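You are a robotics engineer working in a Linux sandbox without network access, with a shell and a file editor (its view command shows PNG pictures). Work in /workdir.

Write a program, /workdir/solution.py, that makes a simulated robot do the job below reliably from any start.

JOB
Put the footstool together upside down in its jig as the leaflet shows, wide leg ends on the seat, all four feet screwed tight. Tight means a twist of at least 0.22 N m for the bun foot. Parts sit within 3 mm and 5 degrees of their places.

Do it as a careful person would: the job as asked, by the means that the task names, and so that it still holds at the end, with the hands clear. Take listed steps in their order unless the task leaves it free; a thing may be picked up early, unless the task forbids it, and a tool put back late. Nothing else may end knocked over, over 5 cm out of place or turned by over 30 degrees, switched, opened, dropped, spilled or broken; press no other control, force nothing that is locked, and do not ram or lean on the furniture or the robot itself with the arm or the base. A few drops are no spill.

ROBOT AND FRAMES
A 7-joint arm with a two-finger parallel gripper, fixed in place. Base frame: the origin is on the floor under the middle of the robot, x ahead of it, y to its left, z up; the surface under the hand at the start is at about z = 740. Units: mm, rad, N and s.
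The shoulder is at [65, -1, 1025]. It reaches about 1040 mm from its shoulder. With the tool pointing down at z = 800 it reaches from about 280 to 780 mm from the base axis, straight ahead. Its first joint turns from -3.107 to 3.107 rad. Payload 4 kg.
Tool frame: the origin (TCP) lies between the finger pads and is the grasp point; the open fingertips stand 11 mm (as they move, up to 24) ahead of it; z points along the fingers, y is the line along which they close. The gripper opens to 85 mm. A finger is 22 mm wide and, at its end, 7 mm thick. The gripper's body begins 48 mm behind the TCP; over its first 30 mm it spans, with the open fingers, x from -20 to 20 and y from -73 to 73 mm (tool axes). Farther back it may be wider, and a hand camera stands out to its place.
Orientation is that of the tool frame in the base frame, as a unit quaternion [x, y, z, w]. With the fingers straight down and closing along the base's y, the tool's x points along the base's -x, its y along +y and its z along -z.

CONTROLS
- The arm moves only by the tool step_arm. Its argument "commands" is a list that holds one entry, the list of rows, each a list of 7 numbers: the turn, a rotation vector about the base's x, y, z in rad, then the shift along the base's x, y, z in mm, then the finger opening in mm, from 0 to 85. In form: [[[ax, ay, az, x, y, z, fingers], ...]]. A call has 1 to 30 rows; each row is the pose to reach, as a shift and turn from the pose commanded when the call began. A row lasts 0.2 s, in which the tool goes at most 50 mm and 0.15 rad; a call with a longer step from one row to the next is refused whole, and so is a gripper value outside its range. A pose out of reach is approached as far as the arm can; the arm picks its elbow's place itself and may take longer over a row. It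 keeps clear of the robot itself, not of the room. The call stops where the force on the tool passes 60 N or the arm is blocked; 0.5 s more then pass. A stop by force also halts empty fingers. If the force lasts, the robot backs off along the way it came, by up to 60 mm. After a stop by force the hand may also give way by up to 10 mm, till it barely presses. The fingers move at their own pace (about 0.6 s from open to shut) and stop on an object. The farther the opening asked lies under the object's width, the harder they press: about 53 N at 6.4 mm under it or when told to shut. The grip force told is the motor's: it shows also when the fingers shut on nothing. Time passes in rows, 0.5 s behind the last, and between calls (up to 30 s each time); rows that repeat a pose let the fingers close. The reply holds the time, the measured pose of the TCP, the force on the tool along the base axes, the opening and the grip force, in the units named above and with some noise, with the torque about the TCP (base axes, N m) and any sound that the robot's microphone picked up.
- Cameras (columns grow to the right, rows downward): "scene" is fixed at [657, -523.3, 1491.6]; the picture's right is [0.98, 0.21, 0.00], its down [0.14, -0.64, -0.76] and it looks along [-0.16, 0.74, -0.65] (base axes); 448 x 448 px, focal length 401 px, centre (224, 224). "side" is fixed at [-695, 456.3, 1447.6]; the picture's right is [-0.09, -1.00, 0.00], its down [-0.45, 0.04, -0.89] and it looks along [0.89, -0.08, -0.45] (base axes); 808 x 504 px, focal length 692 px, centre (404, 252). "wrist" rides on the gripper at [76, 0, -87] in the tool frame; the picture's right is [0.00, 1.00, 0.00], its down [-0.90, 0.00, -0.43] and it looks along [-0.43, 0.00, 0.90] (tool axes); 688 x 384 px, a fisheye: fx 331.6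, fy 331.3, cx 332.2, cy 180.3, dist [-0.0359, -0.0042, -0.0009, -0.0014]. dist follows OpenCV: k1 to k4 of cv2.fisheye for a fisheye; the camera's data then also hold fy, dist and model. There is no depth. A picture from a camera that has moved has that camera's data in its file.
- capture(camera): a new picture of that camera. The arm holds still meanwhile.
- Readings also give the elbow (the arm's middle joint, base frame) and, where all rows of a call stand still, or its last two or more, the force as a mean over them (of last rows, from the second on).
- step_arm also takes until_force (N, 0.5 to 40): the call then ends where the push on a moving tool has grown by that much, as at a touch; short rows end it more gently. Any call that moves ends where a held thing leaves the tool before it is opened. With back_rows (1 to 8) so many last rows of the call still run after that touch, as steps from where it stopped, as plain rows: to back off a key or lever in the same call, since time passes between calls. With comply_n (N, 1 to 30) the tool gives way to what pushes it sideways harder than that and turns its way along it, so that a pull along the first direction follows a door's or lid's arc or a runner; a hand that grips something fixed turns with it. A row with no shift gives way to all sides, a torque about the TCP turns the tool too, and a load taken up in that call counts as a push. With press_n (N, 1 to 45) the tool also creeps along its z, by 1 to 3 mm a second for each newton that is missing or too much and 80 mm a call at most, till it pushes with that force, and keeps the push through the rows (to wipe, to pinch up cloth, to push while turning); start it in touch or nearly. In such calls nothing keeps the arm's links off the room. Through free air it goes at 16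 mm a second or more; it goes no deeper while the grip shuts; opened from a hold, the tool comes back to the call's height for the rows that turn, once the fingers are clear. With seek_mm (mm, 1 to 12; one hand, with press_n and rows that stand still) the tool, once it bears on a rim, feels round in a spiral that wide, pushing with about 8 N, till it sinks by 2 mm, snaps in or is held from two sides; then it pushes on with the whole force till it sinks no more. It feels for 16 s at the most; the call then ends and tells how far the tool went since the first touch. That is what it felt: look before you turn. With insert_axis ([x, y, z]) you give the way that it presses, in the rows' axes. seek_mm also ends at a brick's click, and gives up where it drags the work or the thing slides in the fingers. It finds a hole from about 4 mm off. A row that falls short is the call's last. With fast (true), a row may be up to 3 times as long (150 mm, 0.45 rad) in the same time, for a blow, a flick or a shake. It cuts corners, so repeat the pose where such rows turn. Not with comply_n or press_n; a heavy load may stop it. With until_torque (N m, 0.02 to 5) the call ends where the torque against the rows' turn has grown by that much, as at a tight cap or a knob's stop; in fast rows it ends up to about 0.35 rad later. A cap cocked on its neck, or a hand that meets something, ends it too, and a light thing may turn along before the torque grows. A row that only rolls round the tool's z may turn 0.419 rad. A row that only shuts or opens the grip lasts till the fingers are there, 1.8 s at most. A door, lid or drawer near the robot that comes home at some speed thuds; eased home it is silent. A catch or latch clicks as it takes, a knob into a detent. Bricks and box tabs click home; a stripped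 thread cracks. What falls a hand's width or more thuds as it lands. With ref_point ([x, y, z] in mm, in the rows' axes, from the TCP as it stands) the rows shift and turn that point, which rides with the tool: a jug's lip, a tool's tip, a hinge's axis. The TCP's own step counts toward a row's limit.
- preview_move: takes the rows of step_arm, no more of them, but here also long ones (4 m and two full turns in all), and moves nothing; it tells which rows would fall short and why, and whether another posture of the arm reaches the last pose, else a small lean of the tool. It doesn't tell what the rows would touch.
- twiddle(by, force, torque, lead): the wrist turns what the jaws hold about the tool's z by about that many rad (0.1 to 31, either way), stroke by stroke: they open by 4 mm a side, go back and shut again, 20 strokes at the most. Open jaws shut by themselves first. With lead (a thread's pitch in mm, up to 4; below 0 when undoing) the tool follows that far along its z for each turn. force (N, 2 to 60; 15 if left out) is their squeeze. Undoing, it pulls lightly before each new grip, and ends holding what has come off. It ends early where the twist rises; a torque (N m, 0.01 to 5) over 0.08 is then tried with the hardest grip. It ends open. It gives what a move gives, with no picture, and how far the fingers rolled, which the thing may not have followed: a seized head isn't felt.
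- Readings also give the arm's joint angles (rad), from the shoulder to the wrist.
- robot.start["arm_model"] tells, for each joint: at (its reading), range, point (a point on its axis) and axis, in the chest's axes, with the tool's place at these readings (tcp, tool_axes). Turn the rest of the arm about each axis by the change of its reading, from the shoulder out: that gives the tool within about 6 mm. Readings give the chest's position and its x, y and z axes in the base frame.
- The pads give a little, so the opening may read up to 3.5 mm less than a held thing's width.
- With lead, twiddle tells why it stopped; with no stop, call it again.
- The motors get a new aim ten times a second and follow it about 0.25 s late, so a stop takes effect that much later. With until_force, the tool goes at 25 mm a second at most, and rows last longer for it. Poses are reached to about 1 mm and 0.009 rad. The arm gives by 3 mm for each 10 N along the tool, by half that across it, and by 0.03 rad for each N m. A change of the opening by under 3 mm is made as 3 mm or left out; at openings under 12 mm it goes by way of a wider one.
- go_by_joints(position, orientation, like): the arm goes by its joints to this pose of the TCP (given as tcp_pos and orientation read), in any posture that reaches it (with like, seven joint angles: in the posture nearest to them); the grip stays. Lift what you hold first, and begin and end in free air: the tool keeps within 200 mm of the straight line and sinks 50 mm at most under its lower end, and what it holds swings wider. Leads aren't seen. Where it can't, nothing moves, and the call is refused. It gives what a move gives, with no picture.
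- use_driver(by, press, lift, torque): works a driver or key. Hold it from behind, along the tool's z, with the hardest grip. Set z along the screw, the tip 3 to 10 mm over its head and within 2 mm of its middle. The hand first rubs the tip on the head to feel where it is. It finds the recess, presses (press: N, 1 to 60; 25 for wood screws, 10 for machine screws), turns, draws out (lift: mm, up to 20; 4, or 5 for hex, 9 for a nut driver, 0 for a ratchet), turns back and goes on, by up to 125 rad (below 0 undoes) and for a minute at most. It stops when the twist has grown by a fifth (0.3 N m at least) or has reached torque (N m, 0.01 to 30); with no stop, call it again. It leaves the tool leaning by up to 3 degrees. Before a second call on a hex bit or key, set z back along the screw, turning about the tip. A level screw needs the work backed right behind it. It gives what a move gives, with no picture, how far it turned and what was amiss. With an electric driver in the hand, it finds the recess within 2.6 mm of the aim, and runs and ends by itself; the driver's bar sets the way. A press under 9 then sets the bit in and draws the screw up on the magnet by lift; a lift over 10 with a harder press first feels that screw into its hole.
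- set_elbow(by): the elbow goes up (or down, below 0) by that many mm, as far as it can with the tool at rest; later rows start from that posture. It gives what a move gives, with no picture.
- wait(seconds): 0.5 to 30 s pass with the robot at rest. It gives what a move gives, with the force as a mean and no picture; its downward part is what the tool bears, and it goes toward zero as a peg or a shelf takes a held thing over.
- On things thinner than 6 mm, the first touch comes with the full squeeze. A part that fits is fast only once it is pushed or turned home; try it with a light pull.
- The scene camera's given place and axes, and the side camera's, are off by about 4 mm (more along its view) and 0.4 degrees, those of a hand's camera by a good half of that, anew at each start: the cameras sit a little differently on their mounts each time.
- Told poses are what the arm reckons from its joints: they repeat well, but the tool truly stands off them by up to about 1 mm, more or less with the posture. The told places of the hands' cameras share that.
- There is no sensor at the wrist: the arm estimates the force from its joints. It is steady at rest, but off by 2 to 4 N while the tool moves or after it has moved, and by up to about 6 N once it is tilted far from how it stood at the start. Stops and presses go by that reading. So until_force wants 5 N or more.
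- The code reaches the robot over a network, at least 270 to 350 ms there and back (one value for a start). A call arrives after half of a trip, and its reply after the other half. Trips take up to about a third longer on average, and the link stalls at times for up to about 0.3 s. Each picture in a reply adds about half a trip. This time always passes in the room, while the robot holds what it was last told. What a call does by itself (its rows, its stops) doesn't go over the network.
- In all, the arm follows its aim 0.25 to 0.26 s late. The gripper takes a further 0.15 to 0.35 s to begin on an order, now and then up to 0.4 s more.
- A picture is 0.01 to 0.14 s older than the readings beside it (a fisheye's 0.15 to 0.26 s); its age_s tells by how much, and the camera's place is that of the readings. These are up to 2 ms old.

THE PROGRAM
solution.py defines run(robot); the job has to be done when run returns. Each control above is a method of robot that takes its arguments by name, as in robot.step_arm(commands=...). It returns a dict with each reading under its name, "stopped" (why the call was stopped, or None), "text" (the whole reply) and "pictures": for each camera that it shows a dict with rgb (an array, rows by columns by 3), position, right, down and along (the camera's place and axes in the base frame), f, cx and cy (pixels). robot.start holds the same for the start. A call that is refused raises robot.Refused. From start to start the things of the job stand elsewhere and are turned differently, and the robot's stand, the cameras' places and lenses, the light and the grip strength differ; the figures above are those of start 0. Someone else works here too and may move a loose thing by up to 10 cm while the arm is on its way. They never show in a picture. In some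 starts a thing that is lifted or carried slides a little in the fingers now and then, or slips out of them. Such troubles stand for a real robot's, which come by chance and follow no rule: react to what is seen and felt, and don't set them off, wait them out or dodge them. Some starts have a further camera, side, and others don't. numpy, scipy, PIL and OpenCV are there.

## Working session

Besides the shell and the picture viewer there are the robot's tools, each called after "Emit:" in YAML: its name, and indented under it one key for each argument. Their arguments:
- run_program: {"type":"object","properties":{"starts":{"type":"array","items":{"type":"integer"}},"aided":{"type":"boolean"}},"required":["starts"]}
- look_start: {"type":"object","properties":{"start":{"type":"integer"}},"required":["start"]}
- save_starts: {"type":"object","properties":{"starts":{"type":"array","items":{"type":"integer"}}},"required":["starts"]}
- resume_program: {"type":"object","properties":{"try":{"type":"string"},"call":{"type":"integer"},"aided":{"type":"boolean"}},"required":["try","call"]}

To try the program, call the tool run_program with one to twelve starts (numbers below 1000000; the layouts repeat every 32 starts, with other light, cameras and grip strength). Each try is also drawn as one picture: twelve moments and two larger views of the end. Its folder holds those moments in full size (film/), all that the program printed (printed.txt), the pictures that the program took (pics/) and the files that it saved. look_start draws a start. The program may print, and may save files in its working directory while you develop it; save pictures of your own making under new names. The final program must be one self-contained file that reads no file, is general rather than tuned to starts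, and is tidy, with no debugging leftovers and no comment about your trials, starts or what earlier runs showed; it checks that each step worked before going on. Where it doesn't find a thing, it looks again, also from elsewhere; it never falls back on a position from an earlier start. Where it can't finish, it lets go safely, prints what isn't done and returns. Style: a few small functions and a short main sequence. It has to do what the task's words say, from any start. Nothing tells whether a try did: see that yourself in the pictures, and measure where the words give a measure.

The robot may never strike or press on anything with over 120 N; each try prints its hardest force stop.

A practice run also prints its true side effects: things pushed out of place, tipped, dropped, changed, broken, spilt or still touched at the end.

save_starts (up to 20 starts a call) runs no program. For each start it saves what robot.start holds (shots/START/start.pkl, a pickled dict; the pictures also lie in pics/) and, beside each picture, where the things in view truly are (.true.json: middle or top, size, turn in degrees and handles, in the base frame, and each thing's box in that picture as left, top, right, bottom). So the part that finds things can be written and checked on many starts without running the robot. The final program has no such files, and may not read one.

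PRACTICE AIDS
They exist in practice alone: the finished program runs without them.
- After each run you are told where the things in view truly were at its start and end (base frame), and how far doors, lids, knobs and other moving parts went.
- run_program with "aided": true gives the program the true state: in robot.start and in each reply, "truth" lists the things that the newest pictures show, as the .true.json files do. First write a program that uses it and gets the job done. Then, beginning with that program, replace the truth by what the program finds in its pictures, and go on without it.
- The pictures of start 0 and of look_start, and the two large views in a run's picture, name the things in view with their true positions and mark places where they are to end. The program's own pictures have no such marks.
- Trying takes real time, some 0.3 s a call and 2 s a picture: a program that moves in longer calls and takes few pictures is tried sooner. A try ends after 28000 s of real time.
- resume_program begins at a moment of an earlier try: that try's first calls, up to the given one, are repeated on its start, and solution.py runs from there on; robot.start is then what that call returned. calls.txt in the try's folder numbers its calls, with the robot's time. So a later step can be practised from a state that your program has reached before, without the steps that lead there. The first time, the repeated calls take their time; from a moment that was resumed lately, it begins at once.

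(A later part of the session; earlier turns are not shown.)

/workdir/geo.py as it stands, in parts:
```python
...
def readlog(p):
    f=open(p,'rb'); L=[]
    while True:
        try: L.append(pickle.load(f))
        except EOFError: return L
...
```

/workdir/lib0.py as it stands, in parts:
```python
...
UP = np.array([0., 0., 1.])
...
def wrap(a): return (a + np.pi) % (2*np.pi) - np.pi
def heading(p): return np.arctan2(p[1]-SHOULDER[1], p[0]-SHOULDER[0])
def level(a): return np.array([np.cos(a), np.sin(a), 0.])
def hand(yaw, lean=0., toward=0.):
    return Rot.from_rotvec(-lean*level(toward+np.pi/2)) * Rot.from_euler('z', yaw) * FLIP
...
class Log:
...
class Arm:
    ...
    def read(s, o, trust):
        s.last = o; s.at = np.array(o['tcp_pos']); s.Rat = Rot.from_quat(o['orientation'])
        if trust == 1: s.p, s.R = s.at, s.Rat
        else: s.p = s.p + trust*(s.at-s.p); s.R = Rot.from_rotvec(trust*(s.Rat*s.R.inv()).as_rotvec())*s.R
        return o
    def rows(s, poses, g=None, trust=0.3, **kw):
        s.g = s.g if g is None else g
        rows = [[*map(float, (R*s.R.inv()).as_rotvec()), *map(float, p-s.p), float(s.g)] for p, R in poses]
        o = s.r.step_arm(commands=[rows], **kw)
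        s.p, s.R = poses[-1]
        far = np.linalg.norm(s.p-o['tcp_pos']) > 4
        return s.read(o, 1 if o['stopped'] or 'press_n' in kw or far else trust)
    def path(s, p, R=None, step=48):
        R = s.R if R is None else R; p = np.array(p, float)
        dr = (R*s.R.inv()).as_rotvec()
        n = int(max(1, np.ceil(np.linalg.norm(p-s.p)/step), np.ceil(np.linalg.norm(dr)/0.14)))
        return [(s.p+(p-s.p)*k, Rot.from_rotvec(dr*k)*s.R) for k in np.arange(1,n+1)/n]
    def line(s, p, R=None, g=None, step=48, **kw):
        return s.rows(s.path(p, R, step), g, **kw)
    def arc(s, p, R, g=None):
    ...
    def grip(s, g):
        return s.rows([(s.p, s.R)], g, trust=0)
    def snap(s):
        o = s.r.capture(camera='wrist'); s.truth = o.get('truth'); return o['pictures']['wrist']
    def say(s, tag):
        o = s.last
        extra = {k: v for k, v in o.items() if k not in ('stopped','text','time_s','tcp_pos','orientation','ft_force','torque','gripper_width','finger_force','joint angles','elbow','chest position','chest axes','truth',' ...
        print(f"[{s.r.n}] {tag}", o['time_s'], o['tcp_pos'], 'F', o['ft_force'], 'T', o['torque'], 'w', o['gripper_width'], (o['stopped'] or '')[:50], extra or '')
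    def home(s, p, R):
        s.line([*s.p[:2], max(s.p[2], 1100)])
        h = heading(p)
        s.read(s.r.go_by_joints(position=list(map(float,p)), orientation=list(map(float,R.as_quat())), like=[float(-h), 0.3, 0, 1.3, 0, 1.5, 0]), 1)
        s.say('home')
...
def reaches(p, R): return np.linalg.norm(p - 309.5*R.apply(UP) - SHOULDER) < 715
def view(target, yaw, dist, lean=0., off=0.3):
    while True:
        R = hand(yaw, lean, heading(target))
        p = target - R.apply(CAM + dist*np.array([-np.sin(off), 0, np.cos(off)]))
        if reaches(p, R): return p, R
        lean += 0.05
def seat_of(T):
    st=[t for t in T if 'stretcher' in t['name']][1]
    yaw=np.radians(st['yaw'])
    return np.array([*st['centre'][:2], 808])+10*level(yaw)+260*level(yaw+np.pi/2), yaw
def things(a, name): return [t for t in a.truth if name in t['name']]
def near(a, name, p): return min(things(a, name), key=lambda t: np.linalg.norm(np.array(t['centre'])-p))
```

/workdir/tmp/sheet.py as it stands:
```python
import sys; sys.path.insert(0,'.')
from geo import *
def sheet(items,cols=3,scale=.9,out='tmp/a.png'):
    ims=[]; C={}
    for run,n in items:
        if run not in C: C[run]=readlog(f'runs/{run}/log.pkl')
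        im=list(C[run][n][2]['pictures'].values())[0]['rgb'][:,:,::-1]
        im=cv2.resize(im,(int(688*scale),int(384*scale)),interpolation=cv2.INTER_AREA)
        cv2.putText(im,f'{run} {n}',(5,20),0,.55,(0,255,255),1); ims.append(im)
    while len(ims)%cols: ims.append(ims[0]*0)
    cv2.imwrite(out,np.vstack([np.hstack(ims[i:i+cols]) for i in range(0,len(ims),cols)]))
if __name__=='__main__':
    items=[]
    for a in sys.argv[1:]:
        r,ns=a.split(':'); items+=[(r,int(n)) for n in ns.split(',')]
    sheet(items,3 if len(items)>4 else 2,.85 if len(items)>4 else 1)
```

View /workdir/tmp/a.png

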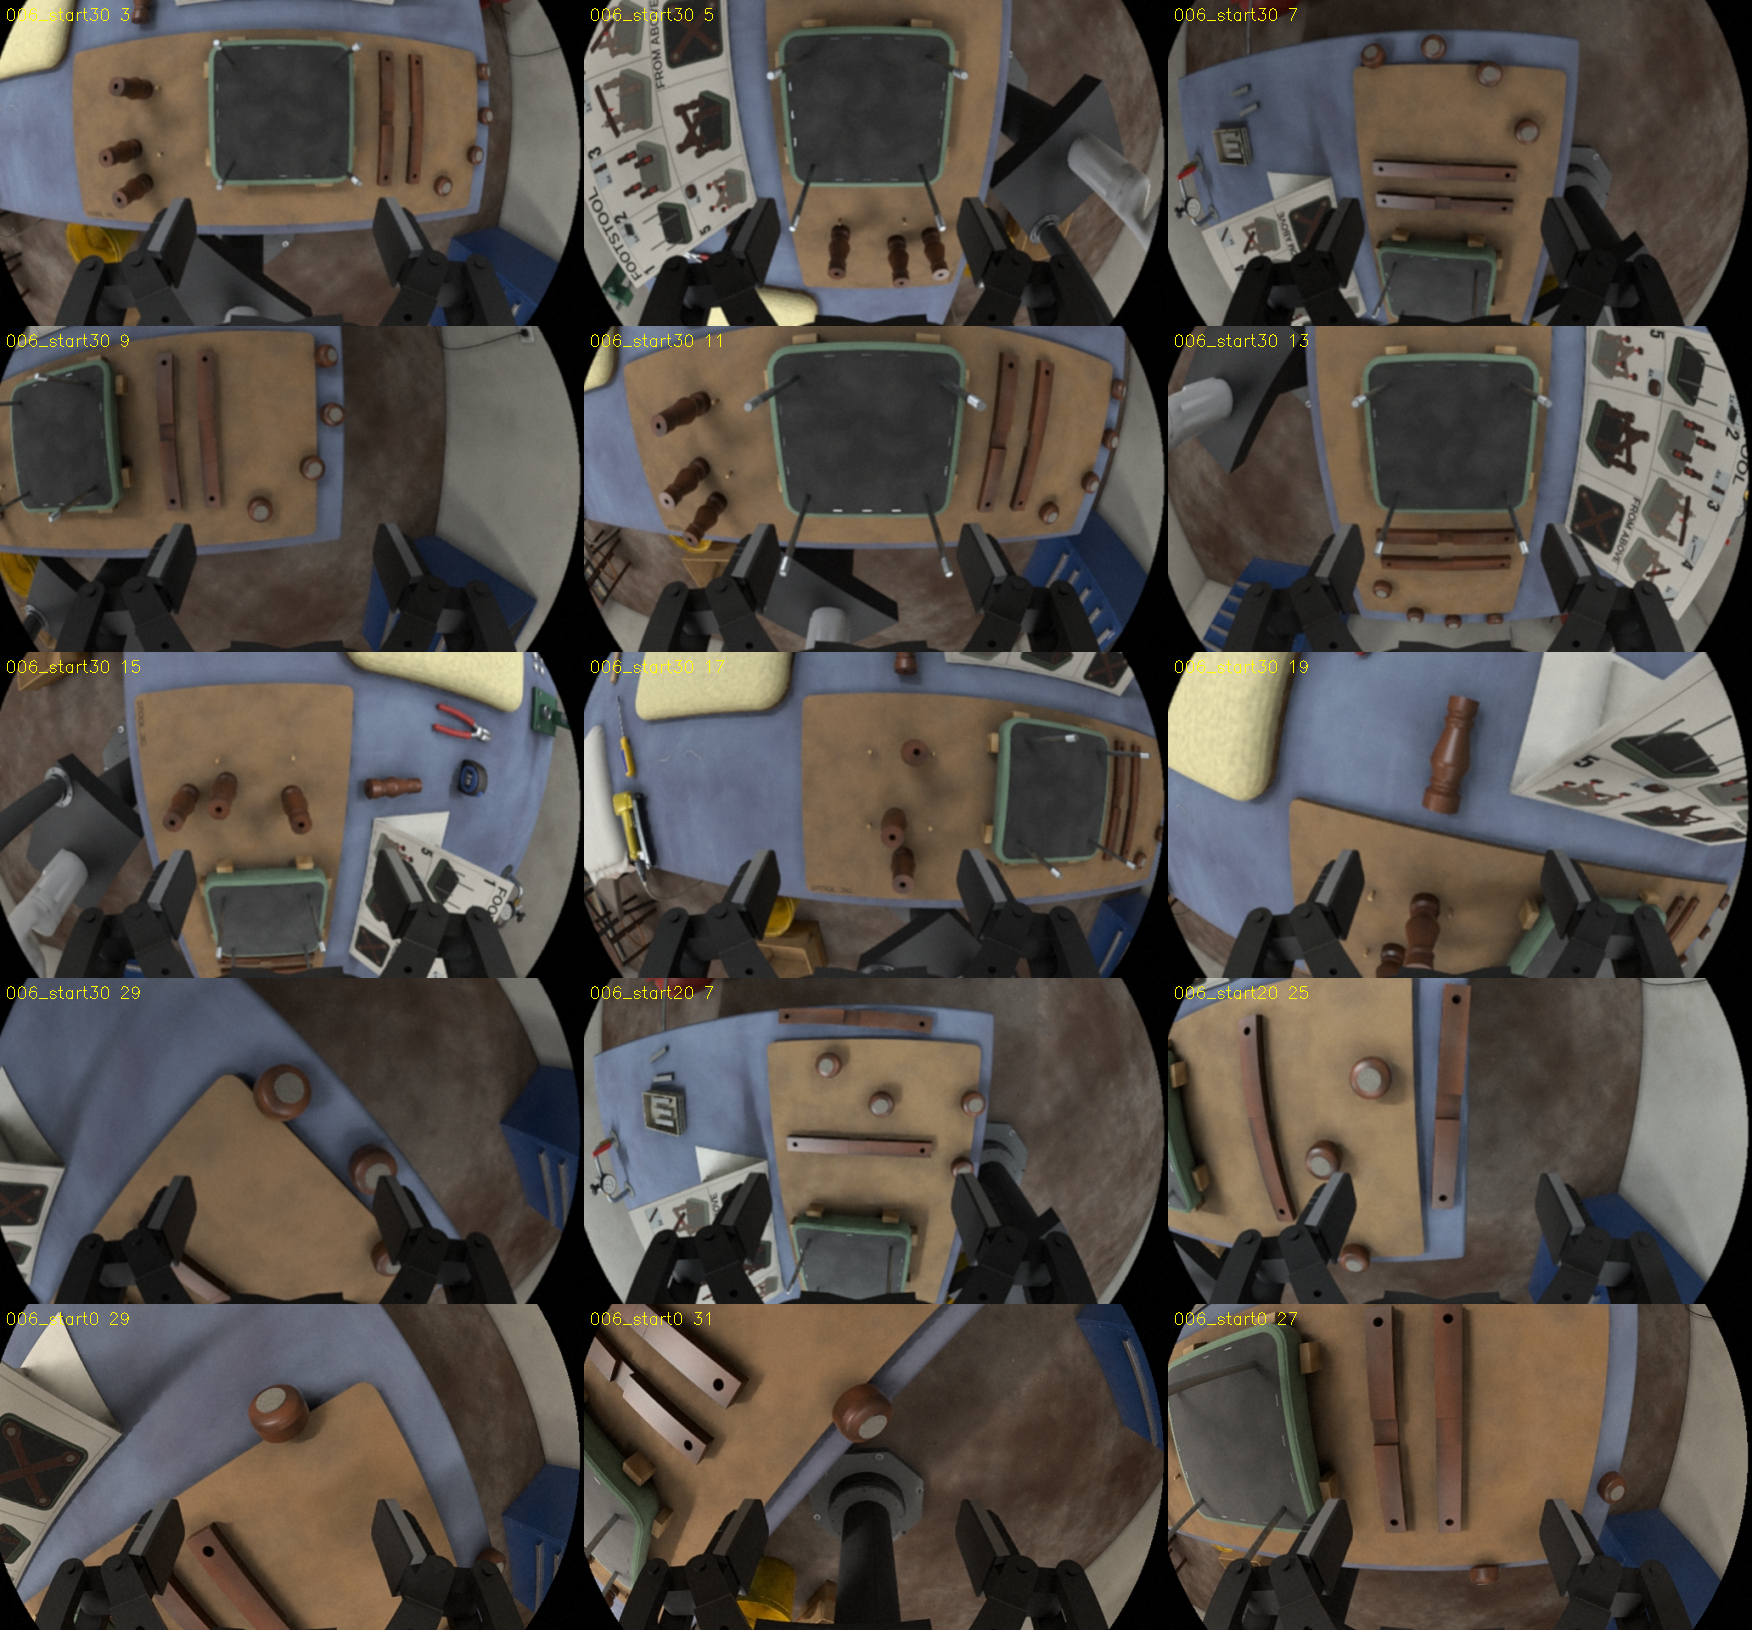

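```bash
cd /workdir && cat > tmp/e3.py <<'E'
_dbg = open('dbg.txt', 'w')
def print(*a):
    _dbg.write(' '.join(map(str, a))+'\n'); _dbg.flush()
def brief(t): return (t['centre'], t['yaw'], t['tilt'])
def pick(a, name, p, dz, width, ok, yaw=None, along=0):
    for k in range(5):
        t = near(a, name, p); p = np.array(t['centre'])
        y = heading(p) if yaw is None else yaw
        if yaw is not None: y = yaw + wrap(2*(np.radians(t['yaw'])-yaw))/2
        g = p + dz*UP + along*level(y); lean = 0
        while not reaches(g+[0,0,60], hand(y, lean, heading(p))): lean += 0.05
        R = hand(y, lean, heading(p))
        if a.p[2] < 1000: a.line([*a.p[:2], 1010])
        a.arc([*g[:2], 1010], R, width); a.line(g+[0,0,75], R); a.snap()
        if np.linalg.norm(np.array(near(a, name, p)['centre'])-p) > 1: print('moved at hover', brief(near(a, name, p))); continue
        a.line(g, R, step=30); a.say('at'); a.snap()
        if np.linalg.norm(np.array(near(a, name, p)['centre'])-p) > 1: print('moved at grasp', brief(near(a, name, p))); continue
        a.grip(0); a.say('grip'); a.snap(); print(brief(near(a, name, p)), 'lean', lean)
        if ok[0] < a.last['gripper_width'] < ok[1]: return lean > 0 or t['tilt'] % 180 > 3
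        a.grip(width)
    raise RuntimeError('no pick')
def lost(a, name):
    if a.last['gripper_width'] < 10:
        a.say('LOST'); a.grip(85); a.line([*a.p[:2], 1100]); a.snap(); print([brief(t) for t in things(a, name)]); return True
def wiggle(a, zgoal):
    for r in (1., 2., 3.):
        if a.at[2] < zgoal: return
        p, R = a.p, a.R
        a.rows([(p+r*level(k*np.pi/3), R) for k in range(7)]+[(p, R)], press_n=8); a.say(f'wiggle {r}')
def run(robot):
    a = Arm(Log(robot)); a.truth = T = robot.start['truth']
    c, yaw = seat_of(T); u, v = level(yaw), level(yaw+np.pi/2)
    a.home(*view(c, yaw, 400, 0.3)); a.snap()
    for tg, y, d, lean in [(c, yaw-1.57, 340, 0), (c, yaw, 330, -0.05), (c, yaw+1.57, 340, 0)]:
        a.arc(*view(tg, y, d, lean)); a.snap()
    rods = [c + 78*i*u + 78*j*v + 140*UP for i, j in ((1,-1),(-1,-1),(1,1),(-1,1))]
    free = lambda name: [np.array(t['centre']) for t in things(a, name) if not (np.abs((np.array(t['centre'])-c)[:2]).max() < 125 and t['centre'][2] > 855) and t['centre'][2] > 700]
    for rod in rods:
        for k in range(3):
            L = [p for p in free(' leg') if p[2] > 800]
            if not L: return
            pick(a, ' leg', min(L, key=lambda p: np.linalg.norm(p-c)), 49, 55, (27, 32))
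            a.line(a.p+[0,0,225])
            if lost(a, ' leg'): continue
            R = hand(heading(rod)); t = rod+[0,0,104+8]
            a.arc(t+[0,0,15], R)
            if lost(a, ' leg'): continue
            a.line(t, R); a.say('over'); a.snap(); print(brief(near(a, ' leg', a.p-[0,0,49])), rod)
            a.line(t-[0,0,22], R, step=5, until_force=7); a.say('down')
            if a.last['stopped']:
                a.rows([(a.p, a.R)]*2, press_n=8, seek_mm=5); a.say('seek')
            a.line([*a.p[:2], 913], R, step=25); a.say('down2')
            a.grip(55); a.line([*a.p[:2], 1010], R); a.snap(); print(brief(near(a, ' leg', rod)))
            break
    for tilt, d in ((0, -np.pi/4), (180, np.pi/4)):
        for k in range(3):
            S = [t for t in things(a, 'stretcher') if t['tilt'] == tilt and t['centre'][2] < 800]
            if not S: return
            pick(a, 'stretcher', np.array(S[0]['centre']), 18, 55, (23, 28), yaw, 45)
            a.line(a.p+[0,0,215])
            if lost(a, 'stretcher'): continue
            R = hand(yaw+d); t = c*[1,1,0]+45*level(yaw+d)+[0,0,948+26+8]
            a.arc(t+[0,0,11], R)
            if lost(a, 'stretcher'): continue
            a.line(t, R); a.say('over'); a.snap(); print(brief(near(a, 'stretcher', a.p)), c)
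            a.line([*t[:2], 918+26-5], R, step=5, until_force=8); a.say('down'); a.snap(); print(brief(near(a, 'stretcher', a.p)))
            wiggle(a, 918+26+1.5); a.snap(); print(brief(near(a, 'stretcher', a.p)))
            a.grip(55); a.line([*a.p[:2], 1040], R); a.snap(); print(brief(near(a, 'stretcher', c+[0,0,120])))
            break
    for n, rod in enumerate(rods):
        for k in range(5):
            L = free('bun')
            if not L: return
            odd = pick(a, 'bun', min(L, key=lambda p: np.linalg.norm(p[:2])), 14, 65, (37, 44))
            if odd:
                z = a.p[2]; lean = np.arccos(-a.R.apply(UP)[2]); a.line(a.p+[0,0,60]); s = c-40*u-230*v; s[2] = 785
                R = Rot.from_euler('z', heading(s)-heading(a.p))*a.R
                a.arc(s+[0,0,50], R); a.snap(); a.line(s, R, step=25); a.grip(65); a.line(s+[0,0,60]); a.snap(); print('parked', brief(near(a, 'bun', s))); continue
            a.line(a.p+[0,0,215])
            if lost(a, 'bun'): continue
            R = hand(heading(rod)); t = rod+[0,(0,0,1.5,3)[n],28+8]
            a.arc(t+[0,0,11], R)
            if lost(a, 'bun'): continue
            a.line(t, R); a.say('over'); a.snap(); print(brief(near(a, 'bun', a.p)), rod)
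            a.line(t-[0,0,22], R, step=4, until_force=7); a.say('down'); a.snap(); print(brief(near(a, 'bun', a.p)))
            if n > 0:
                a.rows([(a.p, a.R)]*2, press_n=8, seek_mm=4); a.say('seek'); a.snap(); print(brief(near(a, 'bun', a.p)))
            for j in range(4):
                o = a.read(a.r.twiddle(by=20, force=25, torque=0.4, lead=1.25), 1); a.g = o['gripper_width']; a.say('twiddle'); print(o['text'].split('chest axes')[1].split('\n', 1)[-1], o['joint angles'])
                a.snap(); print(brief(near(a, 'bun', a.p)))
                if near(a, 'bun', a.p)['centre'][2] < 949 and ('twist' in o['text'] or 'torque ag' in o['text']): break
            a.grip(65); a.line([*a.p[:2], 1050]); a.snap(); print(brief(near(a, 'bun', rod)))
            break
    a.arc(*view(c+[0,0,100], yaw, 300, 0.3)); a.snap()
E
cat lib0.py tmp/e3.py > solution.py
```

```text
(no output)
```

Emit:
run_program:
  starts: [1,9,26,22,24,10]
  aided: true

```text
start 1: the program ran to its end; ended at 117 s after 69 calls; force stops 0; side effects: none; picture: runs/007_start1/film.png
truly, at the start (base frame, mm): turned stool leg middle [321.0, 127.0, 807.0], turned 28.0 degrees; turned stool leg middle [579.0, 151.0, 807.0], turned -3.0 degrees; turned stool leg middle [315.0, 240.0, 807.0], turned 116.0 degrees; turned stool leg middle [561.0, 223.0, 807.0], turned -39.0 degrees; notched stretcher middle [450.0, -325.0, 760.0], turned 0.0 degrees; notched stretcher middle [450.0, -390.0, 760.0], turned 0.0 degrees; bun foot middle [321.0, -468.0, 766.0], turned -26.0 degrees; bun foot middle [409.0, -449.0, 766.0], turned -156.0 degrees; bun foot middle [376.0, -548.0, 766.0], turned 45.0 degrees; bun foot middle [500.0, -498.0, 766.0], turned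 78.0 degrees; padded stool top middle [460.0, -130.0, 850.0], turned -90.0 degrees; stool jig middle [430.0, -130.0, 761.0], turned -90.0 degrees; footstool leaflet middle [764.0, -155.0, 873.0], turned -81.0 degrees
truly, at the end (base frame, mm): turned stool leg middle [538.0, -209.0, 863.0], turned -21.0 degrees; turned stool leg middle [438.0, -282.0, 771.0], turned -78.0 degrees; turned stool leg middle [538.0, -52.0, 863.0], turned 71.0 degrees; turned stool leg middle [382.0, -207.0, 863.0], turned -94.0 degrees; notched stretcher middle [450.0, -326.0, 760.0], turned 0.0 degrees; notched stretcher middle [450.0, -390.0, 760.0], turned 0.0 degrees; bun foot middle [321.0, -468.0, 766.0], turned -26.0 degrees; bun foot middle [409.0, -449.0, 766.0], turned -156.0 degrees; bun foot middle [376.0, -548.0, 766.0], turned 45.0 degrees; bun foot middle [500.0, -498.0, 766.0], turned 78.0 degrees; padded stool top middle [461.0, -130.0, 850.0], turned -90.0 degrees; stool jig middle [430.0, -130.0, 761.0], turned -90.0 degrees; footstool leaflet middle [764.0, -155.0, 873.0], turned -81.0 degrees

start 9: the program crashed; ended at 253 s after 128 calls; force stops 0; side effects: fs foot is still touched; picture: runs/007_start9/film.png
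truly, at the start (base frame, mm): turned stool leg middle [377.0, 350.0, 807.0], turned -103.0 degrees; turned stool leg middle [547.0, 205.0, 807.0], turned 23.0 degrees; turned stool leg middle [338.0, 280.0, 807.0], turned -35.0 degrees; turned stool leg middle [491.0, 269.0, 807.0], turned -99.0 degrees; notched stretcher middle [450.0, -225.0, 760.0], turned 0.0 degrees; notched stretcher middle [450.0, -290.0, 760.0], turned 0.0 degrees; bun foot middle [293.0, -362.0, 766.0], turned 146.0 degrees; bun foot middle [375.0, -501.0, 754.0], turned 93.0 degrees; bun foot middle [269.0, -282.0, 766.0], turned 46.0 degrees; bun foot middle [561.0, -444.0, 766.0], turned -100.0 degrees; padded stool top middle [460.0, -30.0, 850.0], turned -90.0 degrees; stool jig middle [430.0, -30.0, 761.0], turned -90.0 degrees; footstool leaflet middle [745.0, 61.0, 873.0], turned -87.0 degrees
truly, at the end (base frame, mm): turned stool leg middle [383.0, 48.0, 863.0], turned -142.0 degrees; turned stool leg middle [538.0, -108.0, 863.0], turned -12.0 degrees; turned stool leg middle [539.0, 47.0, 863.0], turned -74.0 degrees; turned stool leg middle [382.0, -108.0, 863.0], turned -149.0 degrees; notched stretcher middle [461.0, -30.0, 926.0], turned -45.0 degrees; notched stretcher middle [461.0, -30.0, 926.0], turned 45.0 degrees; bun foot middle [293.0, -362.0, 766.0], turned 146.0 degrees; bun foot middle [375.0, -501.0, 754.0], turned 93.0 degrees; bun foot middle [538.0, -108.0, 950.0], turned -14.0 degrees; bun foot middle [561.0, -444.0, 766.0], turned -100.0 degrees; padded stool top middle [460.0, -30.0, 850.0], turned -90.0 degrees; stool jig middle [430.0, -30.0, 761.0], turned -90.0 degrees; footstool leaflet middle [745.0, 61.0, 873.0], turned -87.0 degrees; staple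 strip middle [844.0, -317.0, 749.0], turned -93.0 degrees; staple box middle [841.0, -343.0, 754.0], turned -95.0 degrees; staple strip middle [845.0, -343.0, 749.0], turned -96.0 degrees
Traceback (most recent call last):
  File "solution.py", line 180, in run
    o = a.read(a.r.twiddle(by=20, force=25, torque=0.4, lead=1.25), 1); a.g = o['gripper_width']; a.say('twiddle'); print(o['text'].split('chest axes')[1].split('\n', 1)[-1], o['joint angles'])
               ~~~~~~~~~~~^^^^^^^^^^^^^^^^^^^^^^^^^^^^^^^^^^^^^^^^
  File "solution.py", line 29, in call
    o = getattr(s.r, name)(**kw); s.n += 1
Refused: the controller broke the call off; the robot may have moved

start 26: the program crashed; ended at 153 s after 102 calls; force stops 1, the hardest at 60 N; side effects: none; picture: runs/007_start26/film.png
truly, at the start (base frame, mm): turned stool leg middle [68.0, 604.0, 807.0], turned -104.0 degrees; turned stool leg middle [284.0, 614.0, 807.0], turned -31.0 degrees; turned stool leg middle [63.0, 458.0, 807.0], turned -25.0 degrees; turned stool leg middle [234.0, 690.0, 807.0], turned -89.0 degrees; notched stretcher middle [513.0, 195.0, 760.0], turned 45.0 degrees; notched stretcher middle [559.0, 149.0, 760.0], turned 45.0 degrees; bun foot middle [567.0, 2.0, 766.0], turned -126.0 degrees; bun foot middle [405.0, 32.0, 766.0], turned -175.0 degrees; bun foot middle [668.0, -44.0, 754.0], turned -121.0 degrees; bun foot middle [739.0, 151.0, 766.0], turned -69.0 degrees; padded stool top middle [382.0, 340.0, 850.0], turned -45.0 degrees; stool jig middle [360.0, 318.0, 761.0], turned -45.0 degrees
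truly, at the end (base frame, mm): turned stool leg middle [68.0, 604.0, 807.0], turned -104.0 degrees; turned stool leg middle [493.0, 340.0, 863.0], turned -64.0 degrees; turned stool leg middle [381.0, 229.0, 863.0], turned -80.0 degrees; turned stool leg middle [376.0, 388.0, 827.0], turned 162.0 degrees; notched stretcher middle [513.0, 195.0, 760.0], turned 45.0 degrees; notched stretcher middle [559.0, 149.0, 760.0], turned 45.0 degrees; bun foot middle [567.0, 2.0, 766.0], turned -126.0 degrees; bun foot middle [405.0, 32.0, 766.0], turned -175.0 degrees; bun foot middle [668.0, -44.0, 754.0], turned -121.0 degrees; bun foot middle [739.0, 151.0, 766.0], turned -69.0 degrees; padded stool top middle [382.0, 340.0, 850.0], turned -45.0 degrees; stool jig middle [361.0, 318.0, 761.0], turned -45.0 degrees; footstool leaflet middle [608.0, 563.0, 873.0], turned -50.0 degrees
Traceback (most recent call last):
  File "solution.py", line 133, in run
    pick(a, ' leg', min(L, key=lambda p: np.linalg.norm(p-c)), 49, 55, (27, 32))
    ~~~~^^^^^^^^^^^^^^^^^^^^^^^^^^^^^^^^^^^^^^^^^^^^^^^^^^^^^^^^^^^^^^^^^^^^^^^^
  File "solution.py", line 112, in pick
    raise RuntimeError('no pick')
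RuntimeError: no pick

start 22: the program crashed; ended at 167 s after 102 calls; force stops 1, the hardest at 60 N; side effects: fs top was pushed out of place; picture: runs/007_start22/film.png
truly, at the start (base frame, mm): turned stool leg middle [55.0, 526.0, 807.0], turned 165.0 degrees; turned stool leg middle [275.0, 558.0, 807.0], turned -174.0 degrees; turned stool leg middle [173.0, 511.0, 807.0], turned -28.0 degrees; turned stool leg middle [357.0, 620.0, 807.0], turned 16.0 degrees; notched stretcher middle [548.0, 230.0, 760.0], turned 45.0 degrees; notched stretcher middle [594.0, 184.0, 760.0], turned 45.0 degrees; bun foot middle [727.0, 7.0, 754.0], turned 49.0 degrees; bun foot middle [600.0, 50.0, 766.0], turned 104.0 degrees; bun foot middle [466.0, 42.0, 766.0], turned 174.0 degrees; bun foot middle [769.0, 106.0, 766.0], turned -147.0 degrees; padded stool top middle [417.0, 375.0, 850.0], turned -45.0 degrees; stool jig middle [396.0, 354.0, 761.0], turned -45.0 degrees; footstool leaflet middle [578.0, 604.0, 873.0], turned -47.0 degrees
truly, at the end (base frame, mm): turned stool leg middle [55.0, 526.0, 807.0], turned 165.0 degrees; turned stool leg middle [520.0, 369.0, 862.0], turned 172.0 degrees; turned stool leg middle [386.0, 469.0, 830.0], turned -158.0 degrees; turned stool leg middle [571.0, 285.0, 782.0], turned -26.0 degrees; notched stretcher middle [549.0, 229.0, 760.0], turned 45.0 degrees; notched stretcher middle [594.0, 184.0, 760.0], turned 45.0 degrees; bun foot middle [727.0, 7.0, 754.0], turned 49.0 degrees; bun foot middle [600.0, 50.0, 766.0], turned 104.0 degrees; bun foot middle [466.0, 42.0, 766.0], turned 174.0 degrees; bun foot middle [769.0, 106.0, 766.0], turned -147.0 degrees; padded stool top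 middle [410.0, 368.0, 862.0], turned -45.0 degrees; stool jig middle [396.0, 354.0, 761.0], turned -45.0 degrees; footstool leaflet middle [578.0, 604.0, 873.0], turned -47.0 degrees
Traceback (most recent call last):
  File "solution.py", line 133, in run
    pick(a, ' leg', min(L, key=lambda p: np.linalg.norm(p-c)), 49, 55, (27, 32))
    ~~~~^^^^^^^^^^^^^^^^^^^^^^^^^^^^^^^^^^^^^^^^^^^^^^^^^^^^^^^^^^^^^^^^^^^^^^^^
  File "solution.py", line 112, in pick
    raise RuntimeError('no pick')
RuntimeError: no pick

start 24: the program crashed; ended at 241 s after 121 calls; force stops 0; side effects: fs foot is still touched; picture: runs/007_start24/film.png
truly, at the start (base frame, mm): turned stool leg middle [67.0, 531.0, 807.0], turned 8.0 degrees; turned stool leg middle [314.0, 513.0, 807.0], turned -75.0 degrees; turned stool leg middle [87.0, 384.0, 807.0], turned 119.0 degrees; turned stool leg middle [271.0, 565.0, 807.0], turned -11.0 degrees; notched stretcher middle [548.0, 159.0, 760.0], turned 45.0 degrees; notched stretcher middle [594.0, 113.0, 760.0], turned 45.0 degrees; bun foot middle [643.0, -84.0, 766.0], turned -151.0 degrees; bun foot middle [448.0, -4.0, 766.0], turned -49.0 degrees; bun foot middle [723.0, -40.0, 758.0], turned 110.0 degrees; bun foot middle [744.0, 37.0, 766.0], turned 23.0 degrees
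truly, at the end (base frame, mm): turned stool leg middle [307.0, 305.0, 863.0], turned -30.0 degrees; turned stool leg middle [528.0, 305.0, 863.0], turned -106.0 degrees; turned stool leg middle [417.0, 415.0, 863.0], turned 82.0 degrees; turned stool leg middle [417.0, 194.0, 863.0], turned -52.0 degrees; notched stretcher middle [418.0, 305.0, 926.0], turned 0.0 degrees; notched stretcher middle [417.0, 305.0, 926.0], turned 90.0 degrees; bun foot middle [643.0, -84.0, 766.0], turned -151.0 degrees; bun foot middle [528.0, 305.0, 950.0], turned -50.0 degrees; bun foot middle [724.0, -40.0, 758.0], turned 111.0 degrees; bun foot middle [744.0, 37.0, 766.0], turned 23.0 degrees; padded stool top middle [417.0, 304.0, 850.0], turned -45.0 degrees; stool jig middle [396.0, 283.0, 761.0], turned -45.0 degrees; footstool leaflet middle [641.0, 524.0, 873.0], turned -53.0 degrees
Traceback (most recent call last):
  File "solution.py", line 180, in run
    o = a.read(a.r.twiddle(by=20, force=25, torque=0.4, lead=1.25), 1); a.g = o['gripper_width']; a.say('twiddle'); print(o['text'].split('chest axes')[1].split('\n', 1)[-1], o['joint angles'])
               ~~~~~~~~~~~^^^^^^^^^^^^^^^^^^^^^^^^^^^^^^^^^^^^^^^^
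  File "solution.py", line 29, in call
    o = getattr(s.r, name)(**kw); s.n += 1
Refused: the controller broke the call off; the robot may have moved

start 10: the program ran to its end; ended at 104 s after 68 calls; force stops 0; side effects: none; picture: runs/007_start10/film.png
truly, at the start (base frame, mm): turned stool leg middle [121.0, 409.0, 807.0], turned -78.0 degrees; turned stool leg middle [264.0, 578.0, 807.0], turned -116.0 degrees; turned stool leg middle [78.0, 462.0, 807.0], turned 96.0 degrees; turned stool leg middle [239.0, 652.0, 807.0], turned 63.0 degrees; notched stretcher middle [513.0, 195.0, 760.0], turned 45.0 degrees; notched stretcher middle [559.0, 149.0, 760.0], turned 45.0 degrees; bun foot middle [648.0, -41.0, 759.0], turned -113.0 degrees; bun foot middle [589.0, 70.0, 766.0], turned 120.0 degrees; bun foot middle [694.0, 33.0, 766.0], turned 61.0 degrees; bun foot middle [730.0, 177.0, 766.0], turned 90.0 degrees; padded stool top middle [382.0, 340.0, 850.0], turned -45.0 degrees; stool jig middle [360.0, 318.0, 761.0], turned -45.0 degrees; footstool leaflet middle [620.0, 547.0, 873.0], turned -59.0 degrees
truly, at the end (base frame, mm): turned stool leg middle [382.0, 230.0, 863.0], turned -124.0 degrees; turned stool leg middle [492.0, 340.0, 863.0], turned -149.0 degrees; turned stool leg middle [382.0, 450.0, 863.0], turned 66.0 degrees; turned stool leg middle [302.0, 782.0, 759.0], turned 38.0 degrees; notched stretcher middle [513.0, 195.0, 760.0], turned 45.0 degrees; notched stretcher middle [559.0, 149.0, 760.0], turned 45.0 degrees; bun foot middle [648.0, -41.0, 759.0], turned -111.0 degrees; bun foot middle [589.0, 70.0, 766.0], turned 120.0 degrees; bun foot middle [694.0, 33.0, 766.0], turned 61.0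 degrees; bun foot middle [730.0, 177.0, 766.0], turned 90.0 degrees; tape measure middle [500.0, 848.0, 773.0], turned -9.0 degrees; padded stool top middle [382.0, 340.0, 850.0], turned -45.0 degrees; footstool leaflet middle [620.0, 547.0, 873.0], turned -59.0 degrees; stool jig middle [360.0, 318.0, 761.0], turned -45.0 degrees
```

```bash
cd /workdir; for d in $(ls -d runs/007*); do ls -l --time-style=full-iso $d/solution.py $d/log.pkl | awk '{printf "%s %s ", substr($7,1,8),$9}'; echo; done
```

```text
07:00:32 runs/007_start1/log.pkl 06:52:47 runs/007_start1/solution.py 
06:58:27 runs/007_start10/log.pkl 06:51:50 runs/007_start10/solution.py 
07:04:59 runs/007_start22/log.pkl 06:51:50 runs/007_start22/solution.py 
07:05:37 runs/007_start24/log.pkl 06:51:51 runs/007_start24/solution.py 
07:03:57 runs/007_start26/log.pkl 06:51:52 runs/007_start26/solution.py 
07:06:30 runs/007_start9/log.pkl 06:52:48 runs/007_start9/solution.py 
```

```bash
cd /workdir && c() { sed -E 's/ T \[[^]]*\]//; s/stopped in row/row/; s/: the force on the tool changed by.{0,12}/ force/; s/\{.mean force[^}]*\}//' | cut -c1-170; }; for s in 1 10 26 22; do echo == $s; grep -v -E '\] (at|home) ' runs/007_start$s/dbg.txt | c | grep -n -E 'LOST|seek|passed|blocked|moved|down .*row|down2 .*row' | head -8; done; echo; tail -32 runs/007_start9/dbg.txt | c; tail -3 runs/007_start9/calls.txt; tail -8 runs/007_start24/dbg.txt | c
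```

```text
== 1
10:[34] LOST 60.4 [412.6, -186.4, 1074.5] F [-0.3, 0.7, 0.5] w 0.0 row 10: the held thing left the tool; t {'heard': 'thud'}
== 10
24:[65] LOST 100.2 [239.0, 652.2, 1002.8] F [1.0, 0.2, -1.4] w 0.0 row 4: the held thing left the tool; th {'out of reach, approached as far as the arm can': 'row 4 (row 4: 
== 26
19:[53] down 83.0 [381.5, 450.4, 1055.8] F [0.4, 1.0, 1.4] w 29.2 row 4 force
20:[54] seek 100.4 [387.2, 451.4, 1053.8] F [-3.2, 4.0, 6.9] w 29.2  
21:[55] down2 102.0 [387.7, 452.8, 1019.8] F [-0.9, -0.1, 1.7] w 36.8 row 4: the force on the tool passed its {'stops so far': '1, the hardest at 60 N'}
== 22
19:[53] down 89.4 [415.8, 486.0, 1069.5] F [0.0, 1.7, 0.6] w 29.2 row 3 force
20:[54] seek 106.9 [420.5, 485.2, 1066.7] F [-0.6, 3.3, 8.0] w 29.2  
21:[55] down2 109.5 [419.7, 482.3, 928.5] F [-0.8, -1.8, 2.5] w 0.0 row 7: the force on the tool passed its {'stops so far': '1, the hardest at 60 N'}

([382.0, 48.0, 1011.0], -142.0, 1) [382.  48. 948.]
[69] down 106.0 [382.6, 48.1, 1038.0] F [0.1, -0.1, -0.2] w 29.3  
[70] down2 107.8 [382.3, 48.5, 912.5] F [-0.3, 1.7, -0.8] w 29.3  
([382.0, 48.0, 863.0], -142.0, 0)
[77] at 118.7 [497.2, -225.3, 784.1] F [0.7, 1.6, 9.0] w 56.8  
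moved at grasp ([479.0, -210.0, 760.0], 0.0, 0)
[83] at 125.9 [524.1, -210.1, 777.6] F [-0.2, 1.0, -0.3] w 54.8  
[85] grip 128.3 [523.9, -210.1, 777.7] F [0.6, 1.0, -0.1] w 26.1  
([478.0, -210.0, 760.0], 0.0, 0) lean 0
[89] over 134.5 [491.6, -61.5, 981.0] F [0.2, 0.4, -0.8] w 26.1  
([459.0, -29.0, 963.0], -45.0, 0) [460. -30. 808.]
[91] down 138.0 [492.2, -62.0, 943.7] F [-0.8, 0.7, 1.8] w 26.1 row 9 force
([460.0, -29.0, 926.0], -45.0, 0)
([460.0, -30.0, 926.0], -45.0, 0)
([460.0, -30.0, 926.0], -45.0, 0)
[100] at 150.0 [495.1, -290.6, 778.7] F [0.2, 0.3, -0.1] w 54.8  
[102] grip 152.4 [494.9, -290.3, 778.6] F [0.8, 0.4, -0.2] w 26.1  
([450.0, -290.0, 760.0], 0.0, 180) lean 0
[106] over 159.8 [491.9, 2.0, 982.4] F [-0.4, 0.6, -0.3] w 26.1  
([460.0, -30.0, 964.0], 45.0, 180) [460. -30. 808.]
[108] down 162.8 [492.4, 2.2, 950.9] F [-0.9, 0.3, -1.9] w 26.1 row 9 force
([460.0, -30.0, 934.0], 45.0, 179)
[110] wiggle 1.0 165.8 [493.2, 2.4, 944.3] F [-0.2, 0.0, 9.0] w 26.1  
([461.0, -30.0, 926.0], 45.0, 180)
([460.0, -30.0, 926.0], -45.0, 0)
[118] at 176.9 [269.2, -282.5, 780.0] F [-0.3, 1.2, -0.2] w 64.7  
[120] grip 179.6 [269.8, -281.6, 780.4] F [-0.3, 1.0, 0.1] w 41.2  
([270.0, -281.0, 766.0], 46.0, 0) lean 0
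[124] over 185.6 [538.0, -108.3, 984.4] F [-0.1, 0.5, 0.8] w 41.2  
([538.0, -108.0, 970.0], 87.0, 0) [ 538. -108.  948.]
[126] down 188.4 [538.3, -108.3, 967.3] F [-0.5, 0.0, 0.7] w 41.2 row 6 force
([538.0, -108.0, 953.0], 87.0, 0)
125 185.9 s capture
126 188.4 s step_arm
127 188.8 s capture
([417.0, 305.0, 926.0], 0.0, 0)
[111] at 168.0 [447.8, -4.1, 779.9] F [-0.5, -1.1, 3.4] w 64.8  
[113] grip 170.6 [447.6, -4.2, 780.4] F [-0.6, -1.6, 3.5] w 42.0  
([448.0, -4.0, 766.0], -49.0, 0) lean 0
[117] over 176.4 [527.3, 302.8, 984.0] F [-0.4, -1.1, 1.4] w 42.0  
([527.0, 304.0, 970.0], -15.0, 0) [527.53 303.92 948.  ]
[119] down 179.0 [527.5, 303.3, 967.4] F [-1.5, 0.0, 3.6] w 42.0 row 6 force
([527.0, 304.0, 953.0], -15.0, 0)
```

```bash
cd /workdir && c() { sed -E 's/ T \[[^]]*\]//; s/stopped in row/row/; s/: the force on the tool changed by.{0,12}/ force/; s/\{.mean force[^}]*\}//' | cut -c1-150; }; for s in 26 22; do echo == $s; sed -n '15,19p' runs/007_start$s/dbg.txt | c; done; echo; grep -A1 -E '\] over' runs/007_start{1,9,10,24,26,22}/dbg.txt -h | grep '^(' | cut -c1-80; grep -h -B1 -A3 moved runs/007_start24/dbg.txt | c; python3 tmp/sheet.py 007_start26:48,52 007_start22:48,52 007_start9:78,90,125,127 007_start24:120
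```

```text
== 26
[37] down 58.8 [382.3, 230.3, 1037.8] F [0.1, 0.5, 0.9] w 29.2  
[38] down2 60.5 [382.4, 229.8, 912.9] F [0.1, 0.2, -0.1] w 29.2  
([382.0, 229.0, 863.0], -79.0, 0)
[45] at 72.6 [234.4, 690.3, 855.7] F [2.1, 0.1, 0.8] w 55.6  
[47] grip 75.0 [234.2, 690.4, 856.0] F [0.1, -0.5, 0.1] w 29.2  
== 22
[37] down 65.3 [418.0, 264.3, 1037.9] F [0.5, -0.7, -0.6] w 29.6  
[38] down2 67.2 [419.7, 268.6, 915.5] F [4.4, 5.3, 4.9] w 28.9  
([529.0, 371.0, 862.0], 172.0, 7)
[45] at 79.1 [172.4, 510.9, 856.4] F [-0.3, 0.6, 0.7] w 54.9  
[47] grip 81.7 [172.7, 511.2, 857.1] F [0.0, 0.7, 0.8] w 29.2  

([539.0, -208.0, 1011.0], -22.0, 1) [ 538. -208.  948.]
([382.0, -208.0, 1009.0], -94.0, 0) [ 382. -208.  948.]
([540.0, -52.0, 1009.0], 71.0, 0) [538. -52. 948.]
([538.0, -108.0, 1011.0], -12.0, 0) [ 538. -108.  948.]
([383.0, -108.0, 1011.0], -150.0, 0) [ 382. -108.  948.]
([538.0, 48.0, 1011.0], -74.0, 1) [538.  48. 948.]
([382.0, 48.0, 1011.0], -142.0, 1) [382.  48. 948.]
([459.0, -29.0, 963.0], -45.0, 0) [460. -30. 808.]
([460.0, -30.0, 964.0], 45.0, 180) [460. -30. 808.]
([538.0, -108.0, 970.0], 87.0, 0) [ 538. -108.  948.]
([492.0, 340.0, 1010.0], -148.0, 0) [492.53 339.92 948.  ]
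([382.0, 229.0, 1010.0], -124.0, 0) [382.22 229.61 948.  ]
([382.0, 450.0, 1011.0], 63.0, 1) [382.22 450.23 948.  ]
([528.0, 305.0, 1011.0], -106.0, 1) [527.53 303.92 948.  ]
([417.0, 195.0, 1012.0], -51.0, 0) [417.22 193.61 948.  ]
([417.0, 416.0, 1011.0], 83.0, 0) [417.22 414.23 948.  ]
([307.0, 305.0, 1011.0], -30.0, 1) [306.91 303.92 948.  ]
([417.0, 303.0, 963.0], 0.0, 0) [417.22 303.92 808.  ]
([416.0, 305.0, 963.0], 90.0, 180) [417.22 303.92 808.  ]
([527.0, 304.0, 970.0], -15.0, 0) [527.53 303.92 948.  ]
([493.0, 340.0, 1008.0], -64.0, 0) [492.53 339.92 948.  ]
([383.0, 230.0, 1011.0], -79.0, 1) [382.22 229.61 948.  ]
([379.0, 446.0, 1008.0], -113.0, 6) [382.22 450.23 948.  ]
([528.0, 375.0, 1011.0], 156.0, 0) [527.53 374.92 948.  ]
([445.0, 288.0, 1029.0], 14.0, 58) [417.22 264.61 948.  ]
([416.0, 489.0, 1020.0], -52.0, 3) [417.22 485.23 948.  ]
```

View /workdir/tmp/a.png

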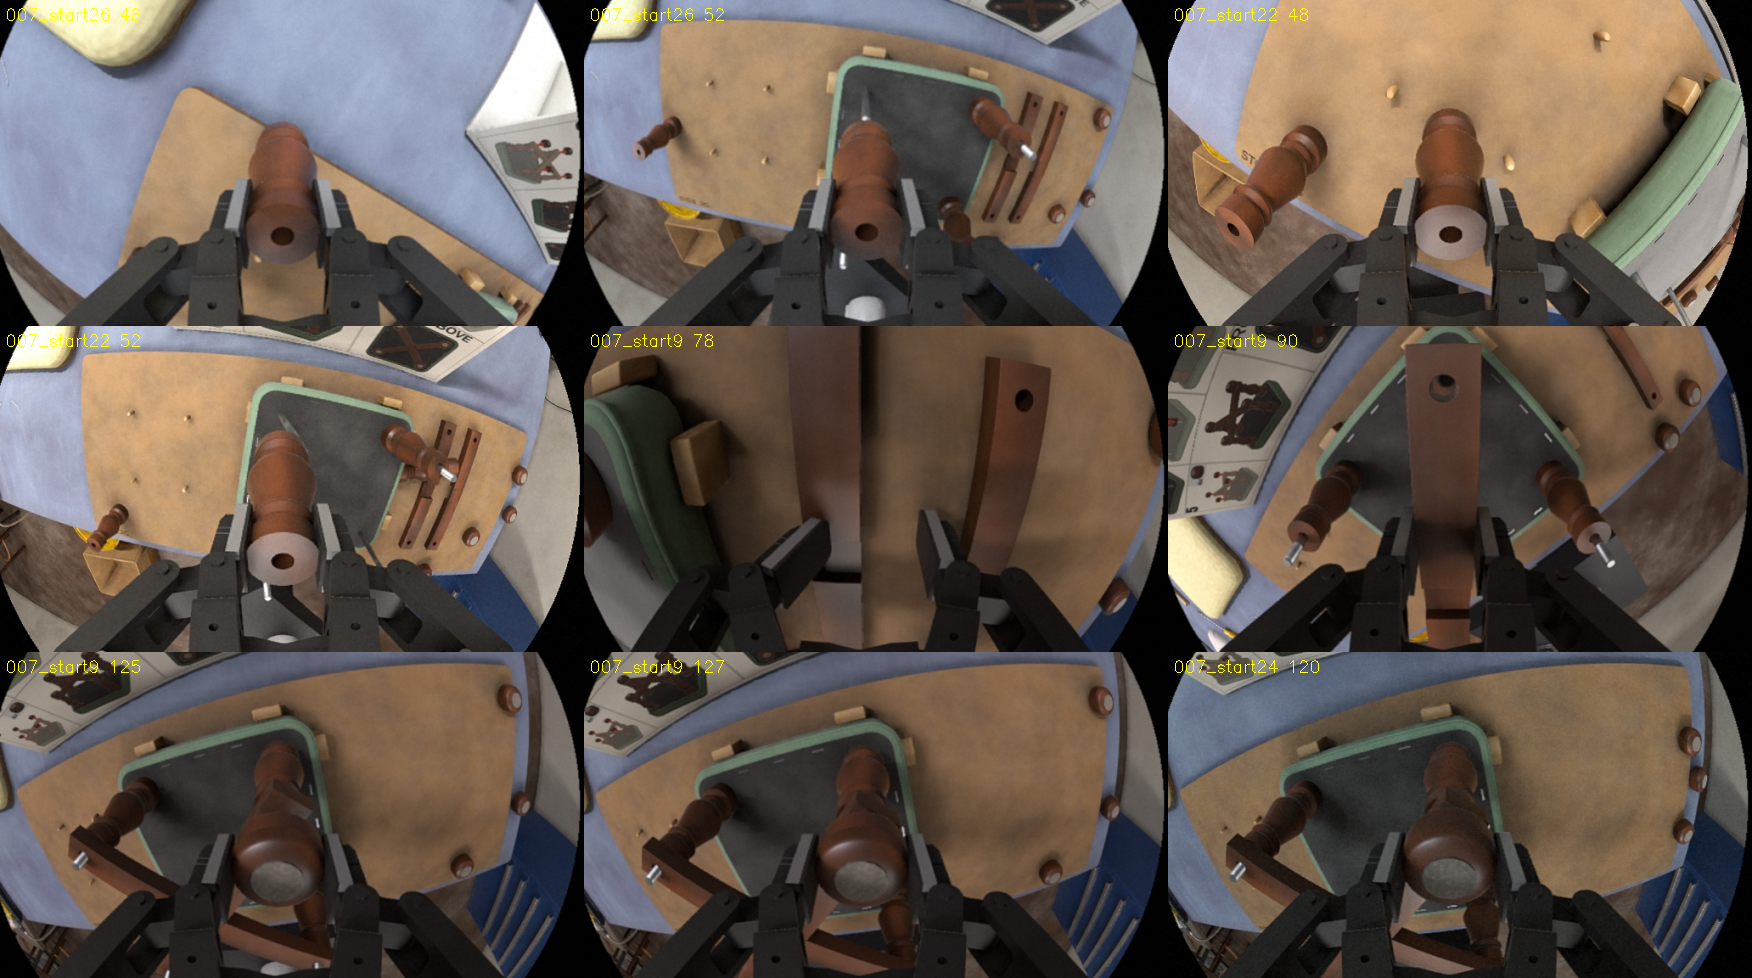

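```bash
cd /workdir && cat > tmp/show.py <<'E'
import sys; sys.path.insert(0,'.')
from geo import *
L=readlog(f'runs/{sys.argv[1]}/log.pkl')
for i in range(int(sys.argv[2]),min(len(L),int(sys.argv[3])+1)):
    n,kw,o=L[i]
    if n=='capture': continue
    k={a:b for a,b in kw.items() if a!='commands'}
    tail=o['text'].split('chest axes')[-1].split('\n',1)[1:] 
    print(i,n[:7],len(kw['commands'][0]) if 'commands' in kw else '',k or '',o.get('time_s'),o.get('tcp_pos'),o.get('ft_force'),'tz',o.get('torque',[0,0,0])[2],'w',o.get('gripper_width'),o.get('finger_force'),(tail[0].replace('\n',' | ')[:int(sys.argv[4]) if len(sys.argv)>4 else 110] if tail else ''))
E
python3 tmp/show.py 007_start22 29 38; python3 tmp/show.py 007_start10 61 65 300;  python3 tmp/show.py 007_start1 30 34; python3 tmp/show.py 007_start26 47 51;  python3 tmp/sheet.py 007_start22:32,36 007_start10:64 007_start1:32
```

```text
29 step_ar 3  52.4 [356.9, 620.7, 855.0] [0.9, -1.4, 0.1] tz -0.06 w 55.6 0.1 
31 step_ar 1  55.0 [356.9, 620.7, 855.4] [0.6, -1.4, 0.4] tz -0.05 w 29.2 42.4 
33 step_ar 5  57.7 [356.5, 619.1, 1019.4] [1.7, 0.1, -0.2] tz -0.14 w 29.2 42.8 
34 step_ar 9  61.1 [416.5, 264.0, 1074.2] [0.6, 0.4, -0.8] tz -0.11 w 29.6 43.1 
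35 step_ar 1  62.1 [416.8, 264.8, 1058.9] [0.6, 1.1, -0.9] tz -0.01 w 29.6 42.9 
37 step_ar 5 {'until_force': 7} 65.3 [418.0, 264.3, 1037.9] [0.5, -0.7, -0.6] tz -0.03 w 29.6 42.9 
38 step_ar 5  67.2 [419.7, 268.6, 915.5] [4.4, 5.3, 4.9] tz -0.01 w 28.9 42.8 
61 step_ar 3  95.5 [239.0, 652.5, 855.2] [0.2, -0.7, 0.3] tz -0.03 w 54.8 0.1 
63 step_ar 1  97.9 [238.9, 652.6, 856.0] [0.1, -0.7, 0.3] tz -0.03 w 29.2 36.5 
65 step_ar 5  100.2 [239.0, 652.2, 1002.8] [1.0, 0.2, -1.4] tz -0.12 w 0.0 30.1 heard: thud | stopped in row 4: the held thing left the tool; the commanded pose is now the measured one
31 step_ar 1  54.7 [579.1, 151.3, 856.4] [0.0, -0.1, 0.1] tz -0.1 w 29.1 35.4 
33 step_ar 5  57.8 [579.3, 151.2, 1080.3] [-0.7, -0.6, -0.3] tz -0.19 w 29.1 35.7 
34 step_ar 10  60.4 [412.6, -186.4, 1074.5] [-0.3, 0.7, 0.5] tz -0.23 w 0.0 20.5 heard: thud | stopped in row 10: the held thing left the tool; the commanded pose is now the measured one
47 step_ar 1  75.0 [234.2, 690.4, 856.0] [0.1, -0.5, 0.1] tz -0.07 w 29.2 40.3 
49 step_ar 5  77.4 [234.6, 688.7, 1001.6] [0.1, 1.1, -1.1] tz -0.12 w 29.2 39.4 
50 step_ar 7  80.0 [381.8, 450.1, 1074.5] [-0.1, 3.2, -0.3] tz 0.05 w 29.2 39.5 
51 step_ar 1  81.0 [381.6, 450.2, 1060.2] [-0.1, 0.4, 1.7] tz 0.02 w 29.2 40.4 
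```

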